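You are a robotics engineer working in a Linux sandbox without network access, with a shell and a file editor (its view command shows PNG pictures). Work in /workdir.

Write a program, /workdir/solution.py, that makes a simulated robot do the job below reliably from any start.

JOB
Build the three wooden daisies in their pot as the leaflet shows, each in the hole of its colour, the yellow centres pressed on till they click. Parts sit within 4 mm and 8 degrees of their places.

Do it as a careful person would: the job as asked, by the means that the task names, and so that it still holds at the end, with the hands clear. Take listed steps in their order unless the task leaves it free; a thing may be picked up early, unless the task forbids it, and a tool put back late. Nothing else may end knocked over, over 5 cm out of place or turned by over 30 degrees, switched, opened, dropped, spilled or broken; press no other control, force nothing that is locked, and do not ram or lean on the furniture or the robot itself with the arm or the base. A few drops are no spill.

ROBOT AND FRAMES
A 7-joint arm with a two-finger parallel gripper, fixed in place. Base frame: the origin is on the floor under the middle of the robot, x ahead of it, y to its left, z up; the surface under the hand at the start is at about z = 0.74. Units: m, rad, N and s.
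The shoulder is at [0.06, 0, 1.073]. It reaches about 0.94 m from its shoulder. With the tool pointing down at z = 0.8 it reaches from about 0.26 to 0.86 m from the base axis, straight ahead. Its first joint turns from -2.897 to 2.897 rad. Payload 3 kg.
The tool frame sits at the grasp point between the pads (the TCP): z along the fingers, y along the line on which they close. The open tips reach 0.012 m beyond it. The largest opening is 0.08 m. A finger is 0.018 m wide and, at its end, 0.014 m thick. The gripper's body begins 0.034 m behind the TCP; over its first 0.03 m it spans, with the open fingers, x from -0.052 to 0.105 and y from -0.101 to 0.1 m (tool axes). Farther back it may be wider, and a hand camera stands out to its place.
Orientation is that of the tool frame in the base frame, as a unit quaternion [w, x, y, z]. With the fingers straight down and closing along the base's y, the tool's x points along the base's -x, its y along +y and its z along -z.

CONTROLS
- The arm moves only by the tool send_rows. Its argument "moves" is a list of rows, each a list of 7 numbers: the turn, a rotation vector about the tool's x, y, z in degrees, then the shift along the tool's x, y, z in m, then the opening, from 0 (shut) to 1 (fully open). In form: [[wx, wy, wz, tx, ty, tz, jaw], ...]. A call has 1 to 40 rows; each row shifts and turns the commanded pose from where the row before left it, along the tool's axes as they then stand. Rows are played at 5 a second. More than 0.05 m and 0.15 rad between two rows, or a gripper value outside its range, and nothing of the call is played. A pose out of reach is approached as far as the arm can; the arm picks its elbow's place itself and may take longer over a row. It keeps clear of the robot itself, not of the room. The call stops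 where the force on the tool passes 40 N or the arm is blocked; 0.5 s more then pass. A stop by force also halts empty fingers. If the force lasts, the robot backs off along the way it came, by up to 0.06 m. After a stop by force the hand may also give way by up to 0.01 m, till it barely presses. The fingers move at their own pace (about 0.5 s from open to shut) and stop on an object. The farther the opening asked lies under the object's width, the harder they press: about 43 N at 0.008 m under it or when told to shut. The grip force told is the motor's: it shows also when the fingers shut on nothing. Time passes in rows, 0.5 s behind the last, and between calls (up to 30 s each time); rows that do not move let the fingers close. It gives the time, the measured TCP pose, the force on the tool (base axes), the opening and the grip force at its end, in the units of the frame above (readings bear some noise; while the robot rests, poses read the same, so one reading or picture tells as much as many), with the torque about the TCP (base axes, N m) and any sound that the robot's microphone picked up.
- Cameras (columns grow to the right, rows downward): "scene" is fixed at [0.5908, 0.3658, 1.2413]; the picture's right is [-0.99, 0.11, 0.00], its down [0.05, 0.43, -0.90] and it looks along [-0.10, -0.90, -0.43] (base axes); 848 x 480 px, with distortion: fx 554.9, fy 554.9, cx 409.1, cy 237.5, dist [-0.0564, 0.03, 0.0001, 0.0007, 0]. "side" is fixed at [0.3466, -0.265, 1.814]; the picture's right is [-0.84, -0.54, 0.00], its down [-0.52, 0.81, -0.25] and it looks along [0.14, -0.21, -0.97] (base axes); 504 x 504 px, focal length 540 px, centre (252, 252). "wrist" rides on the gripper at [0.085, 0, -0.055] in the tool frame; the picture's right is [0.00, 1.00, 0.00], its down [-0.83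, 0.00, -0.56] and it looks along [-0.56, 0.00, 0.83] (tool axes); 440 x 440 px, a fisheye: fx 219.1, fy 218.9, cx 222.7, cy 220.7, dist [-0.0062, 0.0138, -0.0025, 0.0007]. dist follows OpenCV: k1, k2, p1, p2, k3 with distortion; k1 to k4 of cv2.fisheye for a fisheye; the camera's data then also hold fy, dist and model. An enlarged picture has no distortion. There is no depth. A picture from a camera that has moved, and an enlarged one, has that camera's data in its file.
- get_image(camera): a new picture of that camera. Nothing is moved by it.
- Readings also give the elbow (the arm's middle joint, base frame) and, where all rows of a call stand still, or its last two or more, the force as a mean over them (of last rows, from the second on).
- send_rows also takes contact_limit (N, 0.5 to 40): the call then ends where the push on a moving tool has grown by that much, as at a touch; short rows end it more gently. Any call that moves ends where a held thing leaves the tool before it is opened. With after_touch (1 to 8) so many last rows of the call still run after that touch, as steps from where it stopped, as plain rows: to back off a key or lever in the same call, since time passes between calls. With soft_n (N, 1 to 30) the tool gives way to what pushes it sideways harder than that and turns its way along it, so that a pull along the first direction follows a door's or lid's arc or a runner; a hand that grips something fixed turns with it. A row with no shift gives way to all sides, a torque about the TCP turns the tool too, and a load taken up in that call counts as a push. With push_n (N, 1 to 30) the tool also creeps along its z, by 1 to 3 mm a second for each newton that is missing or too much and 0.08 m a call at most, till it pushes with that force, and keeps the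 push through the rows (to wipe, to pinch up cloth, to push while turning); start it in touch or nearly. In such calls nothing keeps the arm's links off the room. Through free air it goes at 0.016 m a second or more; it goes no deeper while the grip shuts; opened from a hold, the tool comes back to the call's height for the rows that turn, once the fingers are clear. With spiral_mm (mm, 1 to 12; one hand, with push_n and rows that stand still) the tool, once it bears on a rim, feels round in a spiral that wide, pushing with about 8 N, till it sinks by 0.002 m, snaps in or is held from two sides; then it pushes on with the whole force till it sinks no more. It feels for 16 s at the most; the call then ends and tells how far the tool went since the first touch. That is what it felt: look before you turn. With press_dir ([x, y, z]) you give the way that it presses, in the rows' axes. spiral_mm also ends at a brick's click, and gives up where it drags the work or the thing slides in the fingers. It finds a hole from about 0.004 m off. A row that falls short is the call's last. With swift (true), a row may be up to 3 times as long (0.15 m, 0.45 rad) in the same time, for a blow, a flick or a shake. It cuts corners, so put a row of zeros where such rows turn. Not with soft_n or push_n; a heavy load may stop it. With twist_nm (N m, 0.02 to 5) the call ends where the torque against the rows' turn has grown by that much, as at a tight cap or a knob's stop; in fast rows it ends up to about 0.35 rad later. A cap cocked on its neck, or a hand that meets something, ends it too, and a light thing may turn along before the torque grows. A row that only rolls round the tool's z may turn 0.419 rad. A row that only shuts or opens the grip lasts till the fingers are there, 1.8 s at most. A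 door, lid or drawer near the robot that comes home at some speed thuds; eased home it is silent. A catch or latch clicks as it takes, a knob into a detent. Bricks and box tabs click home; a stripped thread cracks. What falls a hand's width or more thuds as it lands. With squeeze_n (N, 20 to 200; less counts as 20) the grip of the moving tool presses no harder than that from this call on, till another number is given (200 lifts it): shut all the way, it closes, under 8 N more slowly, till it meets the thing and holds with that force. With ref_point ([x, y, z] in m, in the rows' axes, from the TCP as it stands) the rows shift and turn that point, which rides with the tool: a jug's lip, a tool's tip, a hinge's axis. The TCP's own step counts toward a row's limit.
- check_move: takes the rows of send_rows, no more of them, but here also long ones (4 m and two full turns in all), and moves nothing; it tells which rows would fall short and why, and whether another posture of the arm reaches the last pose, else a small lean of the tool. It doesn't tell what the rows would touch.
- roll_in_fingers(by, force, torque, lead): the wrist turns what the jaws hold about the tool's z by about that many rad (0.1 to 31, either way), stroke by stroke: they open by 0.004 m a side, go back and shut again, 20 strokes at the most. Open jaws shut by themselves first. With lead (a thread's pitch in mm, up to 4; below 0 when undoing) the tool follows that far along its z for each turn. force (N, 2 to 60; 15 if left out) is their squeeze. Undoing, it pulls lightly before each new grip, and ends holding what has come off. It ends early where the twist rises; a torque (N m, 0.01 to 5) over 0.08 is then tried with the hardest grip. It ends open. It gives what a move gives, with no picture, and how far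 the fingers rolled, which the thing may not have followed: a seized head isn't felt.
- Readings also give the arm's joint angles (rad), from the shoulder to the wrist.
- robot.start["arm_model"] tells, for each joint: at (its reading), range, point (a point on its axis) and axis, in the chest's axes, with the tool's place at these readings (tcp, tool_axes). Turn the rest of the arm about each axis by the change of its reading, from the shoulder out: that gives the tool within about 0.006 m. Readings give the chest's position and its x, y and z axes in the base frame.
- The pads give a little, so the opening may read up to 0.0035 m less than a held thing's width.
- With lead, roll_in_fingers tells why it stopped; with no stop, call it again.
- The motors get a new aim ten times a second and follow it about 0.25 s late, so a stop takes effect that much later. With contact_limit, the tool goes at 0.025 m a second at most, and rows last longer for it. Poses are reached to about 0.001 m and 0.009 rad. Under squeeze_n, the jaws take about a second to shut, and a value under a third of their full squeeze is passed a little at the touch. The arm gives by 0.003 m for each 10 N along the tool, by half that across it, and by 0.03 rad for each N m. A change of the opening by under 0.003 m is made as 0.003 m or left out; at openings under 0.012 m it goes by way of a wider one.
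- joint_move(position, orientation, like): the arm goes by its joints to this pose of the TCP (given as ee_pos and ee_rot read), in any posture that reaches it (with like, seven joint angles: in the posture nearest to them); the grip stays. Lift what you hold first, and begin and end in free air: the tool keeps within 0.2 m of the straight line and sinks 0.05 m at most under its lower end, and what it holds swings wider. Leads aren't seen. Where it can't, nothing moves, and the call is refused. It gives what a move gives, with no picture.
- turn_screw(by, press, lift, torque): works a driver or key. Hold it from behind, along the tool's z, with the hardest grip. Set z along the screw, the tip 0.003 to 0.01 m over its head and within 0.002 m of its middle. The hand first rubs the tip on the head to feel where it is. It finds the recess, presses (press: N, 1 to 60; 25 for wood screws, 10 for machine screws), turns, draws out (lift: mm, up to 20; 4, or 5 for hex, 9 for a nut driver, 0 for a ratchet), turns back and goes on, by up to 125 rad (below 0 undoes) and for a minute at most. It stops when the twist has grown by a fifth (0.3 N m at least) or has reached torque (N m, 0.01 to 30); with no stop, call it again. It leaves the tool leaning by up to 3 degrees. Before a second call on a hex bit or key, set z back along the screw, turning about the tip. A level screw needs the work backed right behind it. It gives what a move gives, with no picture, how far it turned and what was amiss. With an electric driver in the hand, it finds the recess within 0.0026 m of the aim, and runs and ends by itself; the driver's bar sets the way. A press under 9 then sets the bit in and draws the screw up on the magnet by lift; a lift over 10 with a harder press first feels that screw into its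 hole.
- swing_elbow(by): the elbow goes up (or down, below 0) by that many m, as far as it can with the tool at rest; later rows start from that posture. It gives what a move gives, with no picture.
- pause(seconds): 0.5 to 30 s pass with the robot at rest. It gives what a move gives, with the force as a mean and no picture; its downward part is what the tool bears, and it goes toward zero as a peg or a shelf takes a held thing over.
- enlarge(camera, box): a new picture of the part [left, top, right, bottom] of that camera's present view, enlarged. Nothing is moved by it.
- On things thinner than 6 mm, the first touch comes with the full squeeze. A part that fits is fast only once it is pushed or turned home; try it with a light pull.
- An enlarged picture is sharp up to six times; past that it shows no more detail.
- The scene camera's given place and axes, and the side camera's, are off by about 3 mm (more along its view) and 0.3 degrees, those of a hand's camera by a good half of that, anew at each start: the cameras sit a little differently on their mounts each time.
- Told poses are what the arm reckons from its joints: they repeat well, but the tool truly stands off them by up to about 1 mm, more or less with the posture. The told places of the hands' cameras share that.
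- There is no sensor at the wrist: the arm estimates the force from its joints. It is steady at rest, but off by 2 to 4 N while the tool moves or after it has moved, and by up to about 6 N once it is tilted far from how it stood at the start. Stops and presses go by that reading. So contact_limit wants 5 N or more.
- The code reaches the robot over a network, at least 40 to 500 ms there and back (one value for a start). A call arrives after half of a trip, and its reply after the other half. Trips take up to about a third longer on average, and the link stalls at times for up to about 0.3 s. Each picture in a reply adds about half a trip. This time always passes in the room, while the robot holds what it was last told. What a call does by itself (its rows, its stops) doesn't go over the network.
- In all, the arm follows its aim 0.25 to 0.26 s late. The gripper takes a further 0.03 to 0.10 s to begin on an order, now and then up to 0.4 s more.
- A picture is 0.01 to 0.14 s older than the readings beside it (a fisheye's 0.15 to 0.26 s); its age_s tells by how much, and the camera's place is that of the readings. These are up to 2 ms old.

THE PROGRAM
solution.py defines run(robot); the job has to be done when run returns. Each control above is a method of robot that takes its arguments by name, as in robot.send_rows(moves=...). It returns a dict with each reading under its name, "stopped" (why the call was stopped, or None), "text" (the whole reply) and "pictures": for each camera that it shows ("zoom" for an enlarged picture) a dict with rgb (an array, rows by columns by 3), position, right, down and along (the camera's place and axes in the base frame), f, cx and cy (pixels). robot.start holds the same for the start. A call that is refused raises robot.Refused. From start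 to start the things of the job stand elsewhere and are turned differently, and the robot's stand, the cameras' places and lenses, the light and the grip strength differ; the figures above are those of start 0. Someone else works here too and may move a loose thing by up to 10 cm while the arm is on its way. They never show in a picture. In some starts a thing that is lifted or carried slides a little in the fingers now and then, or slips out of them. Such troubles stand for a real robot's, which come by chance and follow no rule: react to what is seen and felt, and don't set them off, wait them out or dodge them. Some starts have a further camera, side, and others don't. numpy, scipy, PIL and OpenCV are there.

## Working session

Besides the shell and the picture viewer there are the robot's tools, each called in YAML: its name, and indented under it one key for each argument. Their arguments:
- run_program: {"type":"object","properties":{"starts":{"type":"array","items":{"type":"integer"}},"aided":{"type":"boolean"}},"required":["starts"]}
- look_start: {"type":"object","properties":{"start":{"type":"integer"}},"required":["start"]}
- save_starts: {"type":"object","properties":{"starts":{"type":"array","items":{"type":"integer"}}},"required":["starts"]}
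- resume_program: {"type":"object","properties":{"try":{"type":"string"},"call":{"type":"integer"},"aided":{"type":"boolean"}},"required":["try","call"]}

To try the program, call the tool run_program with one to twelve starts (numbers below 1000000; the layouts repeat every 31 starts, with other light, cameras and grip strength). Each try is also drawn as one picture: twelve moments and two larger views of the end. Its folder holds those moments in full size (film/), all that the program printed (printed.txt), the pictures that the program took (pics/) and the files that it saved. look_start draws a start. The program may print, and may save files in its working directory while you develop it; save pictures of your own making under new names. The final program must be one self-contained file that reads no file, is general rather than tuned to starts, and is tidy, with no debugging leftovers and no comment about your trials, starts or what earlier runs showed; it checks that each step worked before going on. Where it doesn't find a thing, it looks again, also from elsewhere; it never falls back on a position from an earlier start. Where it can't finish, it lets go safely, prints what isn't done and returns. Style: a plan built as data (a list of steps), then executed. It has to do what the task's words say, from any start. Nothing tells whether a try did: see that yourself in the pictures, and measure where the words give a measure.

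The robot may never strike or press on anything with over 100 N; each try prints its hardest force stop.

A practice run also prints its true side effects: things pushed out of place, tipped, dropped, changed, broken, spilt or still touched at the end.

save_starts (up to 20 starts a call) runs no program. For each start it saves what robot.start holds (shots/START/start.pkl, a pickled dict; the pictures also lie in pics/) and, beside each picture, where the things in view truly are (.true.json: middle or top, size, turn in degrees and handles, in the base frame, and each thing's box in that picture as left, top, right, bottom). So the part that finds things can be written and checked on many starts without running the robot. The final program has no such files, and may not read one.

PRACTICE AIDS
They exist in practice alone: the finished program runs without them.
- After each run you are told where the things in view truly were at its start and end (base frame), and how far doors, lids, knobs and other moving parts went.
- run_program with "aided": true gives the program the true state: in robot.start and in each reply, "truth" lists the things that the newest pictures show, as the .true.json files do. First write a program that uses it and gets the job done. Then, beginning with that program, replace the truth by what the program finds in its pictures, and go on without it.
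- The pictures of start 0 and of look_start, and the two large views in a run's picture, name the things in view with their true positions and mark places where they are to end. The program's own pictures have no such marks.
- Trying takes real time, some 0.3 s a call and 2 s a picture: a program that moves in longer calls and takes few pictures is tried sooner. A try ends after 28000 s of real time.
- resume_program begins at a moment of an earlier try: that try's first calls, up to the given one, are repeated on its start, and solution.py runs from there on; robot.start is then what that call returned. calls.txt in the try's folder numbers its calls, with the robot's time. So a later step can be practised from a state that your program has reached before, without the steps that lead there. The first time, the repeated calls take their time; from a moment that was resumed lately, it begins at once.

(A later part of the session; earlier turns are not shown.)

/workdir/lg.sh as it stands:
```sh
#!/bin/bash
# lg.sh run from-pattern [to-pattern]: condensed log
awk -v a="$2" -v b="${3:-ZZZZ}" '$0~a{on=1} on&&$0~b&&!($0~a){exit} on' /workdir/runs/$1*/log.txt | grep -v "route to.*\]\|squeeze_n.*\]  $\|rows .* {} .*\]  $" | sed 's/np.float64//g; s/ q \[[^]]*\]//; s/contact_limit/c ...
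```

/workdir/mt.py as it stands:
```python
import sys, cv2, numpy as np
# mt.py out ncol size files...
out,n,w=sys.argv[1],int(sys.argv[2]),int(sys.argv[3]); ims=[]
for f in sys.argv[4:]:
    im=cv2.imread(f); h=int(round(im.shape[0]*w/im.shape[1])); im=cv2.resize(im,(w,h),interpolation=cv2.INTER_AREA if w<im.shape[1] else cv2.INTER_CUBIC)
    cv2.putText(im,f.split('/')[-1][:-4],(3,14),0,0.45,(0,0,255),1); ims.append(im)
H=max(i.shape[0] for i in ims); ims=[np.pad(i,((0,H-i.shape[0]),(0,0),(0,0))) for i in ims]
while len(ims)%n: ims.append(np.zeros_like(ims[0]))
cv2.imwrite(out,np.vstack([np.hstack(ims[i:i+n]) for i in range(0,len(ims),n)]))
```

run_program:
  starts: [3,4,5,8,9,10,11,12]
  aided: true

```text
start 3: the program ran to its end; ended at 259 s after 222 calls; force stops 0; side effects: none; picture: runs/018_start3/film.png
truly, at the start (base frame, m): short stem middle [0.75, 0.27, 0.804], turned -90.0 degrees; leaf sleeve middle [0.705, 0.273, 0.762], turned -57.0 degrees; large blue bloom middle [0.767, 0.106, 0.756], turned -146.0 degrees; medium stem middle [0.75, 0.34, 0.818], turned -90.0 degrees; leaf sleeve middle [0.625, 0.324, 0.762], turned -101.0 degrees; large pink bloom middle [0.69, -0.186, 0.756], turned -83.0 degrees; small white bloom middle [0.635, -0.04, 0.759], turned -90.0 degrees; long stem middle [0.75, 0.41, 0.833], turned -90.0 degrees; leaf sleeve middle [0.64, 0.459, 0.762], turned 16.0 degrees; large white bloom middle [0.682, -0.299, 0.752], turned -4.0 degrees; small pink bloom middle [0.635, -0.125, 0.759], turned -90.0 degrees; daisy centre middle [0.509, 0.083, 0.756], turned -128.0 degrees; daisy centre middle [0.53, 0.355, 0.756], turned 31.0 degrees; daisy centre middle [0.372, 0.303, 0.747], turned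 -115.0 degrees; daisy pot middle [0.63, 0.12, 0.777], turned -90.0 degrees; daisy work board middle [0.65, 0.12, 0.756], turned -90.0 degrees
truly, at the end (base frame, m): short stem middle [0.61, 0.085, 0.832], turned -90.0 degrees; leaf sleeve middle [0.705, 0.273, 0.762], turned -57.0 degrees; large blue bloom middle [0.523, -0.023, 0.756], turned -144.0 degrees; medium stem middle [0.61, 0.155, 0.846], turned -104.0 degrees; leaf sleeve middle [0.625, 0.324, 0.762], turned -101.0 degrees; large pink bloom middle [0.69, -0.186, 0.756], turned -83.0 degrees; small white bloom middle [0.635, -0.04, 0.759], turned -90.0 degrees; long stem middle [0.776, 0.047, 0.753], turned 127.0 degrees; leaf sleeve middle [0.64, 0.459, 0.762], turned 16.0 degrees; large white bloom middle [0.682, -0.301, 0.748], turned -5.0 degrees; small pink bloom middle [0.635, -0.125, 0.759], turned -90.0 degrees; daisy centre middle [0.509, 0.083, 0.756], turned -128.0 degrees; daisy centre middle [0.53, 0.355, 0.756], turned 31.0 degrees; daisy centre middle [0.372, 0.303, 0.747], turned -115.0 degrees; daisy pot middle [0.63, 0.12, 0.777], turned -90.0 degrees; daisy work board middle [0.65, 0.12, 0.756], turned -90.0 degrees
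SABOTAGE drop white stem [0.72 0.18 0.92]
mount the white stem of the white daisy: the arm stopped on its way: the held thing left the tool
mount the white stem of the white daisy: the white stem does not show in the fingers
mount the white stem of the white daisy: the white stem has slid in the fingers
mount the white stem of the white daisy: the white stem does not show in the fingers
mount the white stem of the white daisy: the white stem does not show on its seat
mount the white stem of the white daisy: no white stem can be reached
mount the white stem of the white daisy: no white stem can be reached
mount the white stem of the white daisy: no white stem can be reached
Not done: mount the white stem of the white daisy; mount the leaf sleeve of the blue daisy; turn leaves the leaf sleeve of the blue daisy; mount the leaf sleeve of the pink daisy; turn leaves the leaf sleeve of the pink daisy; mount the leaf sleeve of the white daisy; turn leaves the leaf sleeve of the white daisy; mount the large blue bloom of the blue daisy; mount the large pink bloom of the pink daisy; mount the large white bloom of the white daisy; mount the small white bloom of the pink daisy; mount the small pink bloom of the white daisy; mount the yellow centre of the blue daisy; press the yellow centre of the blue daisy; mount the yellow centre of the pink daisy; press the yellow centre of the pink daisy; mount the yellow centre of the white daisy; press the yellow centre of the white daisy; inspect; withdraw

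start 4: the program ran to its end; ended at 609 s after 488 calls; force stops 0; side effects: none; picture: runs/018_start4/film.png
truly, at the start (base frame, m): short stem middle [0.75, 0.22, 0.804], turned -90.0 degrees; leaf sleeve middle [0.789, 0.095, 0.762], turned 12.0 degrees; large blue bloom middle [0.76, 0.014, 0.756], turned -37.0 degrees; medium stem middle [0.75, 0.29, 0.818], turned -90.0 degrees; leaf sleeve middle [0.694, 0.243, 0.762], turned -82.0 degrees; large pink bloom middle [0.656, -0.301, 0.756], turned -119.0 degrees; small white bloom middle [0.635, -0.09, 0.759], turned -90.0 degrees; long stem middle [0.75, 0.36, 0.833], turned -90.0 degrees; leaf sleeve middle [0.799, 0.353, 0.762], turned -24.0 degrees; large white bloom middle [0.754, -0.177, 0.756], turned 138.0 degrees; small pink bloom middle [0.635, -0.175, 0.759], turned -90.0 degrees; daisy centre middle [0.54, 0.22, 0.756], turned -90.0 degrees; daisy centre middle [0.497, 0.306, 0.756], turned -154.0 degrees; daisy centre middle [0.561, 0.435, 0.756], turned -84.0 degrees; daisy pot middle [0.63, 0.07, 0.777], turned -90.0 degrees; daisy work board middle [0.65, 0.07, 0.756], turned -90.0 degrees
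truly, at the end (base frame, m): short stem middle [0.61, 0.035, 0.832], turned -105.0 degrees; leaf sleeve middle [0.67, 0.07, 0.818], turned 9.0 degrees; large blue bloom middle [0.61, 0.034, 0.867], turned -126.0 degrees; medium stem middle [0.61, 0.105, 0.846], turned -105.0 degrees; leaf sleeve middle [0.61, 0.035, 0.818], turned -81.0 degrees; large pink bloom middle [0.61, 0.105, 0.887], turned -53.0 degrees; small white bloom middle [0.61, 0.105, 0.898], turned -45.0 degrees; long stem middle [0.67, 0.07, 0.861], turned -119.0 degrees; leaf sleeve middle [0.61, 0.105, 0.818], turned -30.0 degrees; large white bloom middle [0.67, 0.071, 0.917], turned 162.0 degrees; small pink bloom middle [0.67, 0.07, 0.928], turned -45.0 degrees; daisy centre middle [0.67, 0.07, 0.94], turned -119.0 degrees; daisy centre middle [0.61, 0.035, 0.882], turned -50.0 degrees; daisy centre middle [0.61, 0.105, 0.91], turned -148.0 degrees; daisy pot middle [0.63, 0.07, 0.777], turned -90.0 degrees; daisy work board middle [0.65, 0.07, 0.756], turned -90.0 degrees
SABOTAGE spin 9
The leaves of the blue daisy cannot be reached to turn them.
SABOTAGE spin -22
The leaves of the white daisy cannot be reached to turn them.
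The three daisies are built.

start 5: the program ran to its end; ended at 560 s after 335 calls; force stops 0; side effects: none; picture: runs/018_start5/film.png
truly, at the start (base frame, m): short stem middle [0.8, 0.27, 0.804], turned -90.0 degrees; leaf sleeve middle [0.74, 0.247, 0.762], turned -5.0 degrees; large blue bloom middle [0.805, -0.052, 0.756], turned -136.0 degrees; medium stem middle [0.8, 0.34, 0.818], turned -90.0 degrees; leaf sleeve middle [0.69, 0.34, 0.762], turned 0.0 degrees; large pink bloom middle [0.82, -0.134, 0.756], turned 17.0 degrees; small white bloom middle [0.685, -0.04, 0.759], turned -90.0 degrees; long stem middle [0.8, 0.41, 0.833], turned -90.0 degrees; leaf sleeve middle [0.731, 0.456, 0.762], turned -147.0 degrees; large white bloom middle [0.682, -0.24, 0.756], turned 81.0 degrees; small pink bloom middle [0.685, -0.125, 0.759], turned -90.0 degrees; daisy centre middle [0.573, -0.038, 0.756], turned 129.0 degrees; daisy centre middle [0.557, 0.361, 0.756], turned -90.0 degrees; daisy centre middle [0.462, 0.371, 0.747], turned 90.0 degrees
truly, at the end (base frame, m): short stem middle [0.66, 0.085, 0.832], turned -93.0 degrees; leaf sleeve middle [0.66, 0.155, 0.818], turned 150.0 degrees; large blue bloom middle [0.805, -0.052, 0.756], turned -136.0 degrees; medium stem middle [0.66, 0.155, 0.846], turned -120.0 degrees; leaf sleeve middle [0.663, 0.123, 0.813], turned -28.0 degrees; large pink bloom middle [0.82, -0.134, 0.756], turned 17.0 degrees; small white bloom middle [0.685, -0.04, 0.759], turned -90.0 degrees; long stem middle [0.72, 0.12, 0.861], turned -75.0 degrees; leaf sleeve middle [0.66, 0.085, 0.818], turned -90.0 degrees; large white bloom middle [0.682, -0.24, 0.756], turned 81.0 degrees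; small pink bloom middle [0.685, -0.125, 0.759], turned -90.0 degrees; daisy centre middle [0.573, -0.038, 0.756], turned 129.0 degrees; daisy centre middle [0.557, 0.361, 0.756], turned -90.0 degrees; daisy centre middle [0.462, 0.371, 0.747], turned 90.0 degrees; daisy pot middle [0.68, 0.12, 0.777], turned -90.0 degrees; daisy work board middle [0.7, 0.12, 0.756], turned -90.0 degrees
SABOTAGE drop leaf sleeve [0.63 0.14 0.93]
mount the leaf sleeve of the blue daisy: the arm stopped on its way: the held thing left the tool
SABOTAGE spin -11
The leaves of the pink daisy cannot be reached to turn them.
SABOTAGE drop leaf sleeve [0.66 0.11 0.94]
mount the leaf sleeve of the white daisy: the arm stopped on its way: the held thing left the tool
mount the leaf sleeve of the white daisy: no leaf sleeve can be reached
mount the leaf sleeve of the white daisy: no leaf sleeve can be reached
mount the leaf sleeve of the white daisy: no leaf sleeve can be reached
mount the leaf sleeve of the white daisy: no leaf sleeve can be reached
mount the leaf sleeve of the white daisy: no leaf sleeve can be reached
mount the leaf sleeve of the white daisy: no leaf sleeve can be reached
mount the leaf sleeve of the white daisy: no leaf sleeve can be reached
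Not done: mount the leaf sleeve of the white daisy; turn leaves the leaf sleeve of the white daisy; mount the large blue bloom of the blue daisy; mount the large pink bloom of the pink daisy; mount the large white bloom of the white daisy; mount the small white bloom of the pink daisy; mount the small pink bloom of the white daisy; mount the yellow centre of the blue daisy; press the yellow centre of the blue daisy; mount the yellow centre of the pink daisy; press the yellow centre of the pink daisy; mount the yellow centre of the white daisy; press the yellow centre of the white daisy; inspect; withdraw

start 8: the program ran to its end; ended at 161 s after 129 calls; force stops 2, the hardest at 40 N; side effects: none; picture: runs/018_start8/film.png
truly, at the start (base frame, m): short stem middle [0.75, 0.07, 0.804], turned -90.0 degrees; leaf sleeve middle [0.766, -0.007, 0.762], turned -60.0 degrees; large blue bloom middle [0.73, -0.225, 0.756], turned -90.0 degrees; medium stem middle [0.75, 0.14, 0.818], turned -90.0 degrees; leaf sleeve middle [0.649, 0.039, 0.762], turned 55.0 degrees; large pink bloom middle [0.715, -0.436, 0.756], turned 138.0 degrees; small white bloom middle [0.635, -0.24, 0.759], turned -90.0 degrees; long stem middle [0.75, 0.21, 0.833], turned -90.0 degrees; leaf sleeve middle [0.694, 0.22, 0.762], turned 80.0 degrees; large white bloom middle [0.826, -0.362, 0.754], turned 117.0 degrees; small pink bloom middle [0.635, -0.325, 0.759], turned -90.0 degrees; daisy centre middle [0.54, 0.07, 0.756], turned -90.0 degrees; daisy centre middle [0.388, 0.154, 0.747], turned 136.0 degrees; daisy centre middle [0.562, 0.202, 0.756], turned -88.0 degrees; daisy pot middle [0.63, -0.08, 0.777], turned -90.0 degrees; daisy work board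 middle [0.65, -0.08, 0.756], turned -90.0 degrees
truly, at the end (base frame, m): short stem middle [0.61, -0.115, 0.832], turned -106.0 degrees; leaf sleeve middle [0.766, -0.007, 0.762], turned -60.0 degrees; large blue bloom middle [0.73, -0.225, 0.756], turned -90.0 degrees; medium stem middle [0.668, -0.062, 0.809], turned -106.0 degrees; leaf sleeve middle [0.649, 0.039, 0.762], turned 55.0 degrees; large pink bloom middle [0.715, -0.436, 0.756], turned 138.0 degrees; small white bloom middle [0.635, -0.24, 0.759], turned -90.0 degrees; long stem middle [0.75, 0.21, 0.833], turned -90.0 degrees; leaf sleeve middle [0.694, 0.22, 0.762], turned 80.0 degrees; large white bloom middle [0.826, -0.362, 0.753], turned 117.0 degrees; small pink bloom middle [0.635, -0.325, 0.759], turned -90.0 degrees; daisy centre middle [0.54, 0.07, 0.756], turned -90.0 degrees; daisy centre middle [0.388, 0.154, 0.747], turned 136.0 degrees; daisy centre middle [0.562, 0.202, 0.756], turned -88.0 degrees; daisy pot middle [0.63, -0.08, 0.777], turned -90.0 degrees; daisy work board middle [0.65, -0.08, 0.756], turned -90.0 degrees
SABOTAGE drop pink stem [0.67 0.07 0.89]
mount the pink stem of the pink daisy: the arm stopped on its way: the held thing left the tool
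mount the pink stem of the pink daisy: the pink stem does not show in the fingers
mount the pink stem of the pink daisy: the pink stem does not show in the fingers
mount the pink stem of the pink daisy: the pink stem does not show in the fingers
mount the pink stem of the pink daisy: the pink stem does not show in the fingers
mount the pink stem of the pink daisy: the pink stem does not show in the fingers
mount the pink stem of the pink daisy: the pink stem does not show in the fingers
mount the pink stem of the pink daisy: the pink stem does not show in the fingers
put away: there is no free spot for the pink stem
put away: there is no free spot for the pink stem
Not done: mount the pink stem of the pink daisy; mount the white stem of the white daisy; mount the leaf sleeve of the blue daisy; turn leaves the leaf sleeve of the blue daisy; mount the leaf sleeve of the pink daisy; turn leaves the leaf sleeve of the pink daisy; mount the leaf sleeve of the white daisy; turn leaves the leaf sleeve of the white daisy; mount the large blue bloom of the blue daisy; mount the large pink bloom of the pink daisy; mount the large white bloom of the white daisy; mount the small white bloom of the pink daisy; mount the small pink bloom of the white daisy; mount the yellow centre of the blue daisy; press the yellow centre of the blue daisy; mount the yellow centre of the pink daisy; press the yellow centre of the pink daisy; mount the yellow centre of the white daisy; press the yellow centre of the white daisy; inspect; withdraw

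start 9: the program ran to its end; ended at 435 s after 412 calls; force stops 0; side effects: none; picture: runs/018_start9/film.png
truly, at the start (base frame, m): short stem middle [0.75, 0.07, 0.804], turned -90.0 degrees; leaf sleeve middle [0.784, 0.032, 0.762], turned -91.0 degrees; large blue bloom middle [0.779, -0.139, 0.756], turned -154.0 degrees; medium stem middle [0.75, 0.14, 0.818], turned -90.0 degrees; leaf sleeve middle [0.666, -0.201, 0.762], turned 2.0 degrees; large pink bloom middle [0.742, -0.481, 0.756], turned 23.0 degrees; small white bloom middle [0.635, -0.24, 0.759], turned -90.0 degrees; long stem middle [0.75, 0.21, 0.833], turned -90.0 degrees; leaf sleeve middle [0.661, 0.187, 0.762], turned 167.0 degrees; large white bloom middle [0.749, -0.347, 0.756], turned 26.0 degrees; small pink bloom middle [0.635, -0.325, 0.759], turned -90.0 degrees; daisy centre middle [0.54, 0.07, 0.756], turned -90.0 degrees; daisy centre middle [0.471, 0.158, 0.747], turned -59.0 degrees; daisy centre middle [0.556, 0.307, 0.756], turned 69.0 degrees; daisy pot middle [0.63, -0.08, 0.777], turned -90.0 degrees; daisy work board middle [0.65, -0.08, 0.756], turned -90.0 degrees
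truly, at the end (base frame, m): short stem middle [0.61, -0.115, 0.832], turned -120.0 degrees; leaf sleeve middle [0.784, 0.032, 0.762], turned -91.0 degrees; large blue bloom middle [0.522, -0.219, 0.756], turned -144.0 degrees; medium stem middle [0.667, -0.063, 0.809], turned -106.0 degrees; leaf sleeve middle [0.666, -0.201, 0.762], turned 2.0 degrees; large pink bloom middle [0.742, -0.481, 0.756], turned 23.0 degrees; small white bloom middle [0.635, -0.24, 0.759], turned -90.0 degrees; long stem middle [0.75, 0.21, 0.833], turned -90.0 degrees; leaf sleeve middle [0.661, 0.187, 0.762], turned 167.0 degrees; large white bloom middle [0.749, -0.347, 0.756], turned 26.0 degrees; small pink bloom middle [0.635, -0.325, 0.759], turned -90.0 degrees; daisy centre middle [0.54, 0.07, 0.756], turned -90.0 degrees; daisy centre middle [0.471, 0.158, 0.747], turned -59.0 degrees; daisy centre middle [0.556, 0.307, 0.756], turned 69.0 degrees; daisy pot middle [0.63, -0.08, 0.777], turned -90.0 degrees; daisy work board middle [0.65, -0.08, 0.756], turned -90.0 degrees
mount the blue stem of the blue daisy: the blue stem does not show in the fingers
mount the blue stem of the blue daisy: the blue stem has slid in the fingers
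mount the blue stem of the blue daisy: the blue stem has slid in the fingers
mount the blue stem of the blue daisy: the blue stem did not go in
mount the blue stem of the blue daisy: the blue stem did not go in
mount the blue stem of the blue daisy: the blue stem did not go in
mount the blue stem of the blue daisy: the blue stem does not show on its seat
SABOTAGE drop pink stem [0.63 0.04 0.88]
mount the pink stem of the pink daisy: the arm stopped on its way: the held thing left the tool
mount the pink stem of the pink daisy: the pink stem does not show in the fingers
mount the pink stem of the pink daisy: the pink stem does not show in the fingers
mount the pink stem of the pink daisy: the pink stem does not show in the fingers
mount the pink stem of the pink daisy: the pink stem does not show in the fingers
mount the pink stem of the pink daisy: the pink stem does not show in the fingers
mount the pink stem of the pink daisy: the pink stem does not show in the fingers
mount the pink stem of the pink daisy: the pink stem does not show in the fingers
put away: there is no free spot for the pink stem
put away: there is no free spot for the pink stem
Not done: mount the pink stem of the pink daisy; mount the white stem of the white daisy; mount the leaf sleeve of the blue daisy; turn leaves the leaf sleeve of the blue daisy; mount the leaf sleeve of the pink daisy; turn leaves the leaf sleeve of the pink daisy; mount the leaf sleeve of the white daisy; turn leaves the leaf sleeve of the white daisy; mount the large blue bloom of the blue daisy; mount the large pink bloom of the pink daisy; mount the large white bloom of the white daisy; mount the small white bloom of the pink daisy; mount the small pink bloom of the white daisy; mount the yellow centre of the blue daisy;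 press the yellow centre of the blue daisy; mount the yellow centre of the pink daisy; press the yellow centre of the pink daisy; mount the yellow centre of the white daisy; press the yellow centre of the white daisy; inspect; withdraw

start 10: the program ran to its end; ended at 852 s after 556 calls; force stops 0; side effects: none; picture: runs/018_start10/film.png
truly, at the start (base frame, m): short stem middle [0.8, 0.12, 0.804], turned -90.0 degrees; leaf sleeve middle [0.759, 0.101, 0.762], turned -118.0 degrees; large blue bloom middle [0.839, -0.103, 0.756], turned 89.0 degrees; medium stem middle [0.8, 0.19, 0.818], turned -90.0 degrees; leaf sleeve middle [0.817, 0.074, 0.762], turned -137.0 degrees; large pink bloom middle [0.832, -0.298, 0.756], turned -2.0 degrees; small white bloom middle [0.685, -0.19, 0.759], turned -90.0 degrees; long stem middle [0.8, 0.26, 0.833], turned -90.0 degrees; leaf sleeve middle [0.756, 0.245, 0.762], turned -117.0 degrees; large white bloom middle [0.751, -0.378, 0.756], turned -123.0 degrees; small pink bloom middle [0.685, -0.275, 0.759], turned -90.0 degrees; daisy centre middle [0.576, -0.052, 0.756], turned 174.0 degrees; daisy centre middle [0.548, 0.225, 0.756], turned 173.0 degrees; daisy centre middle [0.61, 0.236, 0.756], turned -49.0 degrees; daisy pot middle [0.68, -0.03, 0.777], turned -90.0 degrees
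truly, at the end (base frame, m): short stem middle [0.66, -0.065, 0.832], turned -105.0 degrees; leaf sleeve middle [0.661, -0.065, 0.818], turned -68.0 degrees; large blue bloom middle [0.66, -0.065, 0.867], turned -18.0 degrees; medium stem middle [0.66, 0.006, 0.846], turned -105.0 degrees; leaf sleeve middle [0.66, 0.006, 0.818], turned 125.0 degrees; large pink bloom middle [0.66, 0.006, 0.887], turned 19.0 degrees; small white bloom middle [0.66, 0.005, 0.898], turned -44.0 degrees; long stem middle [0.721, -0.03, 0.861], turned -105.0 degrees; leaf sleeve middle [0.72, -0.029, 0.818], turned -150.0 degrees; large white bloom middle [0.721, -0.029, 0.917], turned -90.0 degrees; small pink bloom middle [0.721, -0.03, 0.928], turned -90.0 degrees; daisy centre middle [0.721, -0.03, 0.94], turned 173.0 degrees; daisy centre middle [0.66, -0.065, 0.882], turned -83.0 degrees; daisy centre middle [0.66, 0.006, 0.91], turned -94.0 degrees; daisy pot middle [0.68, -0.03, 0.777], turned -90.0 degrees; daisy work board middle [0.7, -0.03, 0.756], turned -90.0 degrees
SABOTAGE spin 22
SABOTAGE drop leaf sleeve [0.76 0.1  0.85]
mount the leaf sleeve of the blue daisy: the arm stopped on its way: the held thing left the tool
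The leaves of the blue daisy cannot be reached to turn them.
SABOTAGE spin -25
The leaves of the pink daisy cannot be reached to turn them.
mount the large blue bloom of the blue daisy: the arm stopped on its way: it fell short
SABOTAGE drop large white bloom [ 0.75 -0.36  0.8 ]
mount the large white bloom of the white daisy: the arm stopped on its way: the held thing left the tool
The three daisies are built.

start 11: the program ran to its end; ended at 257 s after 167 calls; force stops 0; side effects: none; picture: runs/018_start11/film.png
truly, at the start (base frame, m): short stem middle [0.75, 0.12, 0.804], turned -90.0 degrees; leaf sleeve middle [0.723, 0.038, 0.762], turned -86.0 degrees; large blue bloom middle [0.759, -0.123, 0.756], turned -167.0 degrees; medium stem middle [0.75, 0.19, 0.818], turned -90.0 degrees; leaf sleeve middle [0.721, -0.048, 0.762], turned -80.0 degrees; large pink bloom middle [0.688, -0.426, 0.756], turned -98.0 degrees; small white bloom middle [0.635, -0.19, 0.759], turned -90.0 degrees; long stem middle [0.75, 0.26, 0.833], turned -90.0 degrees; leaf sleeve middle [0.706, 0.259, 0.762], turned -69.0 degrees; large white bloom middle [0.787, -0.291, 0.756], turned -165.0 degrees; small pink bloom middle [0.635, -0.275, 0.759], turned -90.0 degrees; daisy centre middle [0.598, -0.128, 0.756], turned -38.0 degrees; daisy centre middle [0.534, 0.266, 0.756], turned -33.0 degrees; daisy centre middle [0.504, 0.212, 0.756], turned 176.0 degrees
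truly, at the end (base frame, m): short stem middle [0.525, 0.11, 0.753], turned -89.0 degrees; leaf sleeve middle [0.723, 0.038, 0.762], turned -86.0 degrees; large blue bloom middle [0.759, -0.123, 0.756], turned -167.0 degrees; medium stem middle [0.75, 0.19, 0.818], turned -90.0 degrees; leaf sleeve middle [0.721, -0.048, 0.762], turned -80.0 degrees; large pink bloom middle [0.688, -0.426, 0.756], turned -98.0 degrees; small white bloom middle [0.635, -0.19, 0.759], turned -90.0 degrees; long stem middle [0.75, 0.26, 0.833], turned -90.0 degrees; leaf sleeve middle [0.706, 0.259, 0.762], turned -69.0 degrees; large white bloom middle [0.787, -0.291, 0.756], turned -165.0 degrees; small pink bloom middle [0.635, -0.275, 0.759], turned -90.0 degrees; daisy centre middle [0.598, -0.128, 0.756], turned -38.0 degrees; daisy centre middle [0.534, 0.266, 0.756], turned -33.0 degrees; daisy centre middle [0.504, 0.212, 0.756], turned 176.0 degrees; daisy pot middle [0.63, -0.03, 0.777], turned -90.0 degrees; daisy work board middle [0.65, -0.03, 0.756], turned -90.0 degrees
SABOTAGE drop blue stem [0.67 0.05 0.89]
mount the blue stem of the blue daisy: the arm stopped on its way: the held thing left the tool
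mount the blue stem of the blue daisy: no grasp of the blue stem will do
mount the blue stem of the blue daisy: there is no free spot for the blue stem
mount the blue stem of the blue daisy: there is no free spot for the blue stem
mount the blue stem of the blue daisy: there is no free spot for the blue stem
mount the blue stem of the blue daisy: there is no free spot for the blue stem
mount the blue stem of the blue daisy: there is no free spot for the blue stem
mount the blue stem of the blue daisy: there is no free spot for the blue stem
put away: there is no free spot for the blue stem
put away: there is no free spot for the blue stem
Not done: mount the blue stem of the blue daisy; mount the pink stem of the pink daisy; mount the white stem of the white daisy; mount the leaf sleeve of the blue daisy; turn leaves the leaf sleeve of the blue daisy; mount the leaf sleeve of the pink daisy; turn leaves the leaf sleeve of the pink daisy; mount the leaf sleeve of the white daisy; turn leaves the leaf sleeve of the white daisy; mount the large blue bloom of the blue daisy; mount the large pink bloom of the pink daisy; mount the large white bloom of the white daisy; mount the small white bloom of the pink daisy; mount the small pink bloom of the white daisy; mount the yellow centre of the blue daisy; press the yellow centre of the blue daisy; mount the yellow centre of the pink daisy; press the yellow centre of the pink daisy; mount the yellow centre of the white daisy; press the yellow centre of the white daisy; inspect; withdraw

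start 12: the program ran to its end; ended at 436 s after 298 calls; force stops 0; side effects: none; picture: runs/018_start12/film.png
truly, at the start (base frame, m): short stem middle [0.8, 0.17, 0.804], turned -90.0 degrees; leaf sleeve middle [0.726, 0.194, 0.762], turned -2.0 degrees; large blue bloom middle [0.821, -0.095, 0.756], turned 81.0 degrees; medium stem middle [0.8, 0.24, 0.818], turned -90.0 degrees; leaf sleeve middle [0.78, 0.117, 0.762], turned -69.0 degrees; large pink bloom middle [0.794, -0.379, 0.756], turned 156.0 degrees; small white bloom middle [0.685, -0.14, 0.759], turned -90.0 degrees; long stem middle [0.8, 0.31, 0.833], turned -90.0 degrees; leaf sleeve middle [0.674, 0.374, 0.762], turned -155.0 degrees; large white bloom middle [0.776, -0.259, 0.756], turned -27.0 degrees; small pink bloom middle [0.685, -0.225, 0.759], turned -90.0 degrees; daisy centre middle [0.59, 0.17, 0.756], turned -90.0 degrees; daisy centre middle [0.428, 0.295, 0.747], turned -20.0 degrees; daisy centre middle [0.615, 0.387, 0.756], turned 79.0 degrees; daisy pot middle [0.68, 0.02, 0.777], turned -90.0 degrees; daisy work board middle [0.7, 0.02, 0.756], turned -90.0 degrees
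truly, at the end (base frame, m): short stem middle [0.66, -0.015, 0.832], turned -105.0 degrees; leaf sleeve middle [0.715, 0.214, 0.757], turned 40.0 degrees; large blue bloom middle [0.821, -0.095, 0.756], turned 81.0 degrees; medium stem middle [0.796, 0.238, 0.777], turned -58.0 degrees; leaf sleeve middle [0.78, 0.117, 0.762], turned -69.0 degrees; large pink bloom middle [0.794, -0.379, 0.756], turned 156.0 degrees; small white bloom middle [0.685, -0.14, 0.759], turned -90.0 degrees; long stem middle [0.8, 0.31, 0.833], turned -90.0 degrees; leaf sleeve middle [0.674, 0.374, 0.762], turned -155.0 degrees; large white bloom middle [0.776, -0.259, 0.756], turned -27.0 degrees; small pink bloom middle [0.685, -0.225, 0.759], turned -90.0 degrees; daisy centre middle [0.59, 0.17, 0.756], turned -90.0 degrees; daisy centre middle [0.428, 0.295, 0.747], turned -20.0 degrees; daisy centre middle [0.615, 0.387, 0.756], turned 79.0 degrees; daisy pot middle [0.68, 0.02, 0.777], turned -90.0 degrees; daisy work board middle [0.7, 0.02, 0.756], turned -90.0 degrees
SABOTAGE drop pink stem [0.78 0.2  0.89]
mount the pink stem of the pink daisy: the arm stopped on its way: the held thing left the tool
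mount the pink stem of the pink daisy: no pink stem can be reached
mount the pink stem of the pink daisy: the arm stopped on its way: it fell short
mount the pink stem of the pink daisy: no pink stem can be reached
mount the pink stem of the pink daisy: no pink stem can be reached
mount the pink stem of the pink daisy: no pink stem can be reached
mount the pink stem of the pink daisy: the arm stopped on its way: it fell short
mount the pink stem of the pink daisy: no pink stem can be reached
Not done: mount the pink stem of the pink daisy; mount the white stem of the white daisy; mount the leaf sleeve of the blue daisy; turn leaves the leaf sleeve of the blue daisy; mount the leaf sleeve of the pink daisy; turn leaves the leaf sleeve of the pink daisy; mount the leaf sleeve of the white daisy; turn leaves the leaf sleeve of the white daisy; mount the large blue bloom of the blue daisy; mount the large pink bloom of the pink daisy; mount the large white bloom of the white daisy; mount the small white bloom of the pink daisy; mount the small pink bloom of the white daisy; mount the yellow centre of the blue daisy; press the yellow centre of the blue daisy; mount the yellow centre of the pink daisy; press the yellow centre of the pink daisy; mount the yellow centre of the white daisy; press the yellow centre of the white daisy; inspect; withdraw
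```

```bash
cd /workdir && W=220 ./lg.sh 018_start9 "STEP mount the blue stem" "STEP mount the pink stem" | head -36
```

```text
[ 155 c72] === STEP mount the blue stem of the blue daisy
[ 159 c72] choices blue stem [-149.46 100.67 54.99] 4 [(0.0, 0, 0), (0.0, 0, 0), (0.0, 0, 0), (0.1, 7, 0)] 4.3s
[ 168 c75] fit#36 look_again blue stem n=1 score 0.73 [750.1 70.7 751.8] lean 0.6 spin 0.0 moved [ 1.09 -0.75 -0.23] [ 0.32 -0.21 0. ] err [-0.07 0.21 -1.21] (yaw -90.0 tilt 0)
[ 171 c77] rows 11 {'cl': 6} -> [749.3 69.9 828. ] F [-1.0, 0.7, 0.8] open 0.0195 0.1 
[ 173 c79] rows 1 {'cl': 6} -> [749.8 70.3 825.6] F [-0.5, 1.5, 0.8] open 0.0195 0.0 
[ 179 c82] fit#37 measure_hold blue stem held n=1 score 0.44 [ 3.83 0.25 80.11] moved [ 4.08 -0.02 6.3 ] [-2.21 2.31 -0. ] err [-0.6 -0.91 13.26] (yaw -90.0 tilt 0)
[ 192 c86] fit#38 measure_hold blue stem held n=1 score 0.19 [ 0.41 -0.98 86.92] moved [-3.42 -1.23 6.82] [ 1.57 -2.67 -0.01] err [-12.69 -8.55 3.81] (yaw -102.0 tilt 21)
[ 192 c86] PRINT mount the blue stem of the blue daisy: the blue stem does not show in the fingers
[ 201 c91] fit#39 measure_hold blue stem held n=1 score 0.22 [ 0.83 -1.07 88.57] moved [-2.99 -1.32 8.46] [ 1.6 -2.73 -0.01] err [-15.29 -4.64 2.04] (yaw -117.0 tilt 21)
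[ 201 c91] PRINT mount the blue stem of the blue daisy: the blue stem has slid in the fingers
[ 209 c96] fit#40 measure_hold blue stem held n=1 score 0.28 [-2.91 -1.15 93.59] moved [-3.74 -0.08 5.02] [ 2.06 -2.07 -0.04] err [-13.98 -4.74 -2.23] (yaw -118.0 tilt 18)
[ 209 c96] PRINT mount the blue stem of the blue daisy: the blue stem has slid in the fingers
[ 219 c101] fit#41 measure_hold blue stem held n=1 score 0.25 [-2.9 -0.81 93.51] moved [ 0.01 0.35 -0.08] [ 0.09 0.15 -0. ] err [ -7.44 -12.58 -1.08] (yaw -74.0 tilt 15)
[ 221 c102] fit#42 measure_pot POT n=2 score 0.74 [629.3 -79.9 804.3] lean 0.0 spin -90.0 moved [ 0.02 -1.03 0.27] [-0. -0. -0.11] 
[ 222 c103] rows 3 {'cl': 6} -> [ 610.4 -112.9 901.3] F [-1.4, 0.8, 0.5] open 0.0048 44.0 
[ 226 c104] rows 4 {'cl': 6} -> [ 610.4 -113.3 895.5] F [-0.7, 1.0, 1.3] open 0.0048 43.8 stopped in row 4: the force on the tool changed by as much as was asked; the commanded pose now lies on the row's line, as far alo
[ 226 c104] PRINT nudge [0. 0.] reached -2.3
[ 229 c106] fit#43 measure_hold blue stem held n=1 score 0.27 [-2.94 -0.76 93.46] moved [-0.04 0.05 -0.05] [0.02 0.04 0. ] err [ -6.83 -12.69 -1.05] (yaw -74.0 tilt 15)
[ 231 c107] rows 1 {'cl': 6} -> [ 610.8 -110.5 901.8] F [-0.1, 1.4, 1.0] open 0.0048 44.1 
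[ 234 c108] rows 5 {'cl': 6} -> [ 611. -111.2 895.5] F [-0.3, 0.7, 1.3] open 0.0048 43.6 stopped in row 5: the force on the tool changed by as much as was asked; the commanded pose now lies on the row's line, as far alon
[ 234 c108] PRINT nudge [1.6 0. ] reached -2.3
[ 238 c110] fit#44 measure_hold blue stem held n=1 score 0.27 [-2.85 -0.71 93.48] moved [0.09 0.05 0.02] [-0.03 0.06 -0. ] err [ -7.4 -13.05 -1.61] (yaw -74.0 tilt 16)
[ 239 c111] rows 2 {'cl': 6} -> [ 609.9 -114.7 901.6] F [-1.1, 1.9, -0.3] open 0.0048 43.9 
[ 250 c119] rows 4 {'cl': 6} -> [ 609.5 -113.9 895.6] F [-1.6, 1.1, 0.3] open 0.0048 44.0 stopped in row 4: the force on the tool changed by as much as was asked; the commanded pose now lies on the row's line, as far alo
[ 250 c119] PRINT nudge [-1.6 0. ] reached -2.2
[ 253 c121] fit#45 measure_hold blue stem held n=1 score 0.27 [-2.77 -0.72 93.47] moved [ 0.08 -0.02 -0. ] [-0.05 0.04 -0. ] err [ -6.48 -12.72 -1.76] (yaw -73.0 tilt 16)
[ 254 c122] rows 1 {'cl': 6} -> [ 609.1 -111.4 901.3] F [-0.7, 1.0, 0.7] open 0.0048 43.9 
[ 262 c127] rows 4 {'cl': 6} -> [ 609. -112. 895.8] F [0.0, 0.7, 1.0] open 0.0048 43.9 stopped in row 4: the force on the tool changed by as much as was asked; the commanded pose now lies on the row's line, as far along 
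[ 262 c127] PRINT nudge [0. 1.5] reached -2.0
[ 264 c129] fit#46 measure_hold blue stem held n=1 score 0.27 [-2.78 -0.72 93.5 ] moved [-0.01 0.01 0.02] [-0.01 0.02 0. ] err [ -6.58 -13.23 -1.15] (yaw -74.0 tilt 15)
[ 266 c130] rows 1 {'cl': 6} -> [ 611.6 -112.9 901.8] F [0.5, 1.7, -1.0] open 0.0048 43.9 
[ 270 c132] rows 5 {'cl': 6} -> [ 611.2 -114.1 895.6] F [0.1, 1.2, 0.8] open 0.0048 43.8 stopped in row 5: the force on the tool changed by as much as was asked; the commanded pose now lies on the row's line, as far alon
[ 270 c132] PRINT nudge [ 0. -1.5] reached -2.2
[ 273 c134] fit#47 measure_hold blue stem held n=1 score 0.26 [-2.81 -0.71 93.52] moved [-0.03 0.01 0.03] [-0.01 0.01 -0. ] err [ -6.73 -13.63 -2.15] (yaw -73.0 tilt 16)
[ 274 c135] rows 2 {'cl': 6} -> [ 611.5 -110. 901.4] F [-0.5, 0.6, -0.1] open 0.0048 44.1 
[ 281 c139] rows 4 {'cl': 6} -> [ 611.7 -109.7 895.5] F [0.1, 1.3, 0.5] open 0.0048 43.9 stopped in row 4: the force on the tool changed by as much as was asked; the commanded pose now lies on the row's line, as far alon
```

```bash
cd /workdir && python3 mt.py /tmp/a.png 3 520 runs/018_start9/fits/{036,037,038,039,041,045}.jpg; awk '/STEP mount the blue stem/{on=1} on' runs/018_start9/log.txt | grep "route\|rows" | cut -c1-200 | head -12; grep -n "left the tool" runs/018_start9/log.txt | head -3 | cut -c1-200
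```

```text
[  165 c73]     rows 1 {'squeeze_n': 36} -> [ 524.8 -217.6  795.5] F [-1.0, 1.9, -0.5] open 0.0195 0.2 q [-0.41  0.43 -0.02  2.3  -0.18  0.46 -0.89]  
[  165 c73]   route to [749.1  71.2 880. ] head 45 tilt 0 roll 0 [0, 38, 0] [797, 829, 836, 837, 851, 864, 877] 0.2s
[  167 c74]     rows 15 {} -> [749.5  71.2 880.4] F [0.8, 1.1, -0.6] open 0.0195 0.1 q [-0.04  0.67  0.17  1.61 -0.13  0.87 -0.6 ]  
[  171 c77]     rows 11 {'contact_limit': 6} -> [749.3  69.9 828. ] F [-1.0, 0.7, 0.8] open 0.0195 0.1 q [-0.04  0.75  0.16  1.61 -0.14  0.78 -0.6 ]  
[  173 c79]     rows 1 {'contact_limit': 6} -> [749.8  70.3 825.6] F [-0.5, 1.5, 0.8] open 0.0195 0.0 q [-0.04  0.76  0.16  1.61 -0.15  0.79 -0.61]  
[  174 c80]     rows 1 {'squeeze_n': 36} -> [749.8  70.3 825.6] F [-0.7, 1.6, 0.6] open 0.0077 36.2 q [-0.04  0.76  0.16  1.61 -0.15  0.79 -0.61]  
[  178 c81]     rows 6 {} -> [749.6  70.2 857.5] F [-0.7, 1.3, -0.4] open 0.0048 44.0 q [-0.04  0.7   0.17  1.61 -0.14  0.83 -0.61]  
[  179 c82]   route to [ 634.5 -156.5  915.2] head 31 tilt 3 roll -0 [2, 27, 0] [869, 869, 893, 893, 895] 0.2s
[  187 c83]     rows 13 {} -> [ 634.5 -156.4  914.8] F [-1.2, 1.3, 0.2] open 0.0048 44.3 q [-0.36  0.33  0.1   2.07  0.01  0.71 -0.81]  
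[  188 c84]   route to [ 609.1 -113.5  900.2] head 31 tilt 3 roll -0 [0, 6, 0] [905] 0.0s
[  191 c85]     rows 4 {} -> [ 609.  -113.7  898.8] F [1.0, 1.2, 0.7] open 0.0048 44.2 q [-0.32  0.27  0.11  2.21  0.    0.62 -0.75]  
[  194 c87]     rows 4 {} -> [ 608.9 -113.5  929.3] F [0.0, 0.9, -1.6] open 0.0048 43.7 q [-0.33  0.21  0.12  2.2   0.01  0.68 -0.75]  
309:[  633 c370] PRINT mount the pink stem of the pink daisy: the arm stopped on its way: the held thing left the tool
```

View /tmp/a.png

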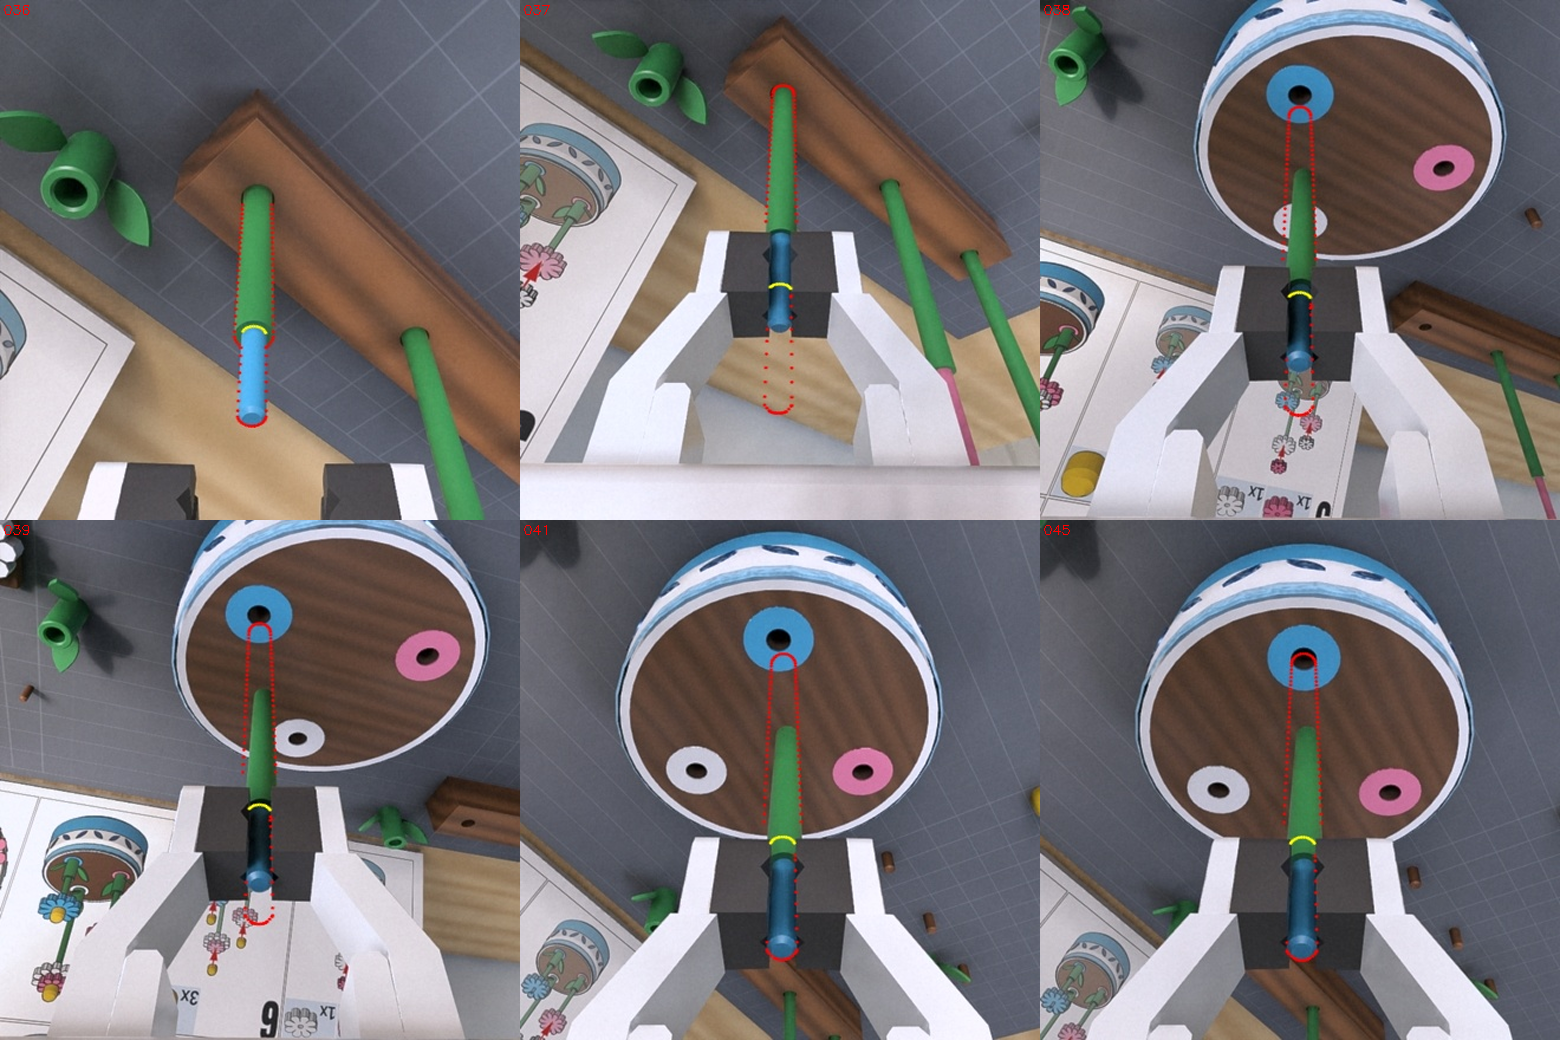

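```bash
cd /workdir && W=200 ./lg.sh 018_start3 "SABOTAGE drop" | grep -v "pic#\|-> None\|nudge" | head -42; echo ======; W=200 ./lg.sh 018_start8 "SABOTAGE drop" | grep -v "pic#\|-> None\|nudge" | head -22
```

```text
[ 287 c157] SABOTAGE drop white stem at 24/34 [718.4 179.4 915.4]
[ 294 c160] PRINT mount the white stem of the white daisy: the arm stopped on its way: the held thing left the tool
[ 303 c165] fit#47 measure_hold white stem held n=1 score 0.16 [ 16.39 0.76 129.31] moved [-0.1 0.94 -0.12] [ 0.08 0.24 -0.01] err [-13.64 -20.64 32.29] (yaw -107.0 tilt 20)
[ 303 c165] PRINT mount the white stem of the white daisy: the white stem does not show in the fingers
[ 309 c170] fit#48 measure_hold white stem held n=1 score 0.26 [ 10.34 -2.91 135.29] moved [-6.16 -2.74 5.86] [ 2.65 -2.14 -0.04] err [-19.83 -11.7 26.98] (yaw -136.0 tilt 20)
[ 309 c170] PRINT mount the white stem of the white daisy: the white stem has slid in the fingers
[ 319 c175] fit#49 measure_hold white stem held n=1 score 0.06 [ 10.47 -1.02 136.63] moved [0.14 1.89 1.34] [ 0.25 0.84 -0. ] err [ 14.59 -25.69 23.07] (yaw -94.0 tilt 24)
[ 319 c175] PRINT mount the white stem of the white daisy: the white stem does not show in the fingers
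[ 329 c180] fit#50 measure_hold white stem held n=1 score 0.25 [ 10.28 -0.92 134.67] moved [-0.06 1.98 -0.62] [ 0.15 0.65 -0.02] err [-20.67 -7.87 27.76] (yaw -152.0 tilt 18)
[ 330 c181] fit#51 measure_pot POT n=2 score 0.91 [629.5 119.5 804.8] lean 0.0 spin -89.6 moved [-0.26 -0.82 -0.06] [-0. 0. -0.12] 
[ 331 c182] rows 4 {'cl': 6} -> [669.2 118.6 943.3] F [-0.6, 2.2, 0.2] open 0.0036 33.8 
[ 340 c191] rows 4 {'cl': 6} -> [668.9 118.7 934.3] F [-0.2, 0.1, 1.0] open 0.0036 34.0 
[ 342 c192] rows 7 {'cl': 6} -> [669. 118.9 915. ] F [-0.5, 0.9, 0.3] open 0.0036 33.8 
[ 342 c192] PRINT reached -0.8 of 0.0
[ 349 c195] fit#52 find_on_seat white stem n=1 score 0.07 [669.5 119.8 780.7] lean 0.2 spin -89.6 moved [ 0.02 0.03 -0.09] [ 0.07 0.23 -0. ] err [-106.55 72.45 107.7 ] (yaw 127.0 tilt 90)
[ 349 c195] PRINT mount the white stem of the white daisy: the white stem does not show on its seat
[ 355 c200] fit#53 find_on_seat white stem n=2 score 0.02 [669.6 119.8 780.9] lean 0.6 spin -89.6 moved [0.03 0.07 0.06] [0.33 0.45 0. ] err [-106.9 72.18 107.85] (yaw 127.0 tilt 90)
[ 362 c206] fit#54 refit white stem n=1 score 0.39 [827.3 85.2 752.4] lean 90.6 spin -144.4 moved [ 0.1 -0. -0.14] [-0.04 0.08 -0.26] err [-12.53 -10.1 -1.39] (yaw 127.0 tilt 90)
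[ 362 c206] fit#55 refit white stem n=1 score 0.39 [825.5 84.9 754.2] lean 90.5 spin -144.5 moved [-0.05 -0.03 -0.06] [ 0.01 -0.04 -0.09] err [-14.26 -10.34 0.49] (yaw 127.0 tilt 90)
[ 362 c206] identify green 1 at [ 71.73 125. 8. ] area 990 len 100 -> white stem 0.3s
[ 364 c206] choices white stem [ 80.85 113.67 4.49] 0 [] 0.1s
[ 364 c206] PRINT mount the white stem of the white daisy: no white stem can be reached
[ 375 c213] fit#57 refit white stem n=2 score 0.42 [830.7 87.4 750.4] lean 89.7 spin -150.2 moved [ 0.62 0.3 -0.77] [ 0. -0.04 -0.79] err [-9.45 -7.42 -2.18] (yaw 127.0 tilt 90)
[ 375 c213] fit#58 refit white stem n=2 score 0.42 [829.9 87.1 752.2] lean 89.7 spin -150.1 moved [ 0.26 -0.21 -0.06] [ 0. -0.02 0.17] err [-10.29 -7.64 -0.31] (yaw 127.0 tilt 90)
[ 375 c213] identify green 2 at [ 67.8 127.64 8. ] area 1066 len 108 -> white stem 0.6s
[ 375 c213] choices white stem [ 78.16 117.65 3.69] 0 [] 0.1s
[ 375 c213] PRINT mount the white stem of the white daisy: no white stem can be reached
[ 384 c220] fit#59 refit white stem n=2 score 0.41 [831. 87.9 751.5] lean 89.6 spin -149.1 moved [ 0.29 0.11 -0.84] [ 0.03 -0.17 -1.47] err [-9.19 -6.91 -0.94] (yaw 127.0 tilt 90)
[ 384 c220] identify green 2 at [ 67.88 128.1 8. ] area 1076 len 107 -> white stem 0.6s
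[ 384 c220] choices white stem [ 77.42 118.74 3.06] 0 [] 0.1s
[ 384 c220] PRINT mount the white stem of the white daisy: no white stem can be reached
[ 386 c221] === STEP put away
[ 386 c221] === STEP withdraw
[ 387 c222] PRINT Not done: mount the white stem of the white daisy; mount the leaf sleeve of the blue daisy; turn leaves the leaf sleeve of the blue daisy; mount the leaf sleeve of the pink daisy; tu
======
[ 173 c83] SABOTAGE drop pink stem at 11/24 [669. 70.4 885.3]
[ 180 c86] PRINT mount the pink stem of the pink daisy: the arm stopped on its way: the held thing left the tool
[ 191 c91] fit#37 measure_hold pink stem held n=1 score 0.09 [ 3.93 0.06 103.41] moved [ 4.93 -0.5 2.35] [-2.77 1.39 -0.01] err [-30.46 -15.03 23.84] (yaw -100.0 tilt 31)
[ 191 c91] PRINT mount the pink stem of the pink daisy: the pink stem does not show in the fingers
[ 199 c96] fit#38 measure_hold pink stem held n=1 score 0.08 [ 3.36 0.38 107.56] moved [ 4.35 -0.18 6.5 ] [-2.61 1.24 -0.01] err [-17.76 -27.37 19.15] (yaw -70.0 tilt 31)
[ 199 c96] PRINT mount the pink stem of the pink daisy: the pink stem does not show in the fingers
[ 208 c101] fit#39 measure_hold pink stem held n=1 score 0.10 [ 3.35 1.1 107.75] moved [4.35 0.54 6.69] [-2.22 1.89 -0.04] err [-33.86 -7.28 17.73] (yaw -115.0 tilt 33)
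[ 208 c101] PRINT mount the pink stem of the pink daisy: the pink stem does not show in the fingers
[ 218 c106] fit#40 measure_hold pink stem held n=1 score 0.10 [ 3.67 -0.25 103.72] moved [ 4.67 -0.81 2.67] [-2.99 0.83 0. ] err [ -9.9 -33.2 22.11] (yaw -54.0 tilt 33)
[ 218 c106] PRINT mount the pink stem of the pink daisy: the pink stem does not show in the fingers
[ 229 c111] fit#41 measure_hold pink stem held n=1 score 0.12 [ 3.96 0.41 107.09] moved [ 4.96 -0.15 6.04] [-2.72 1.21 -0.01] err [-36.14 1.87 18.53] (yaw -129.0 tilt 33)
[ 229 c111] PRINT mount the pink stem of the pink daisy: the pink stem does not show in the fingers
[ 240 c116] fit#42 measure_hold pink stem held n=1 score 0.13 [ 3.81 0.87 104.8 ] moved [4.81 0.31 3.74] [-2.67 1.4 -0.02] err [ -1.17 -35.39 20.29] (yaw -39.0 tilt 33)
[ 240 c116] PRINT mount the pink stem of the pink daisy: the pink stem does not show in the fingers
[ 251 c121] fit#43 measure_hold pink stem held n=1 score 0.12 [ -0.3 1.19 107.86] moved [0.7 0.62 6.8 ] [ 0.05 0.19 -0. ] err [-33.26 10.83 17.9 ] (yaw -144.0 tilt 34)
[ 251 c121] PRINT mount the pink stem of the pink daisy: the pink stem does not show in the fingers
[ 253 c122] === STEP put away
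[ 253 c122] PRINT put away: there is no free spot for the pink stem
[ 255 c123] PRINT put away: there is no free spot for the pink stem
[ 275 c125] rows 40 {'cl': 6} -> [608. -45.4 817.5] F [-1.9, 2.2, 5.8] open 0.004 24.0 
[ 278 c126] rows 15 {'cl': 6} -> [607.6 -45.2 817.4] F [-2.2, 0.6, 3.6] open 0.004 24.0 stopped in row 1: the force on the tool passed its limit at 40 N (the readings are from after the stop); the com
[ 281 c127] rows 1 {'squeeze_n': 36} -> [607.7 -45.9 817.4] F [0.4, -0.4, 0.4] open 0.0106 0.1 stopped in row 1: the force on the tool passed its limit at 40 N (the readings are from after the stop); 
```

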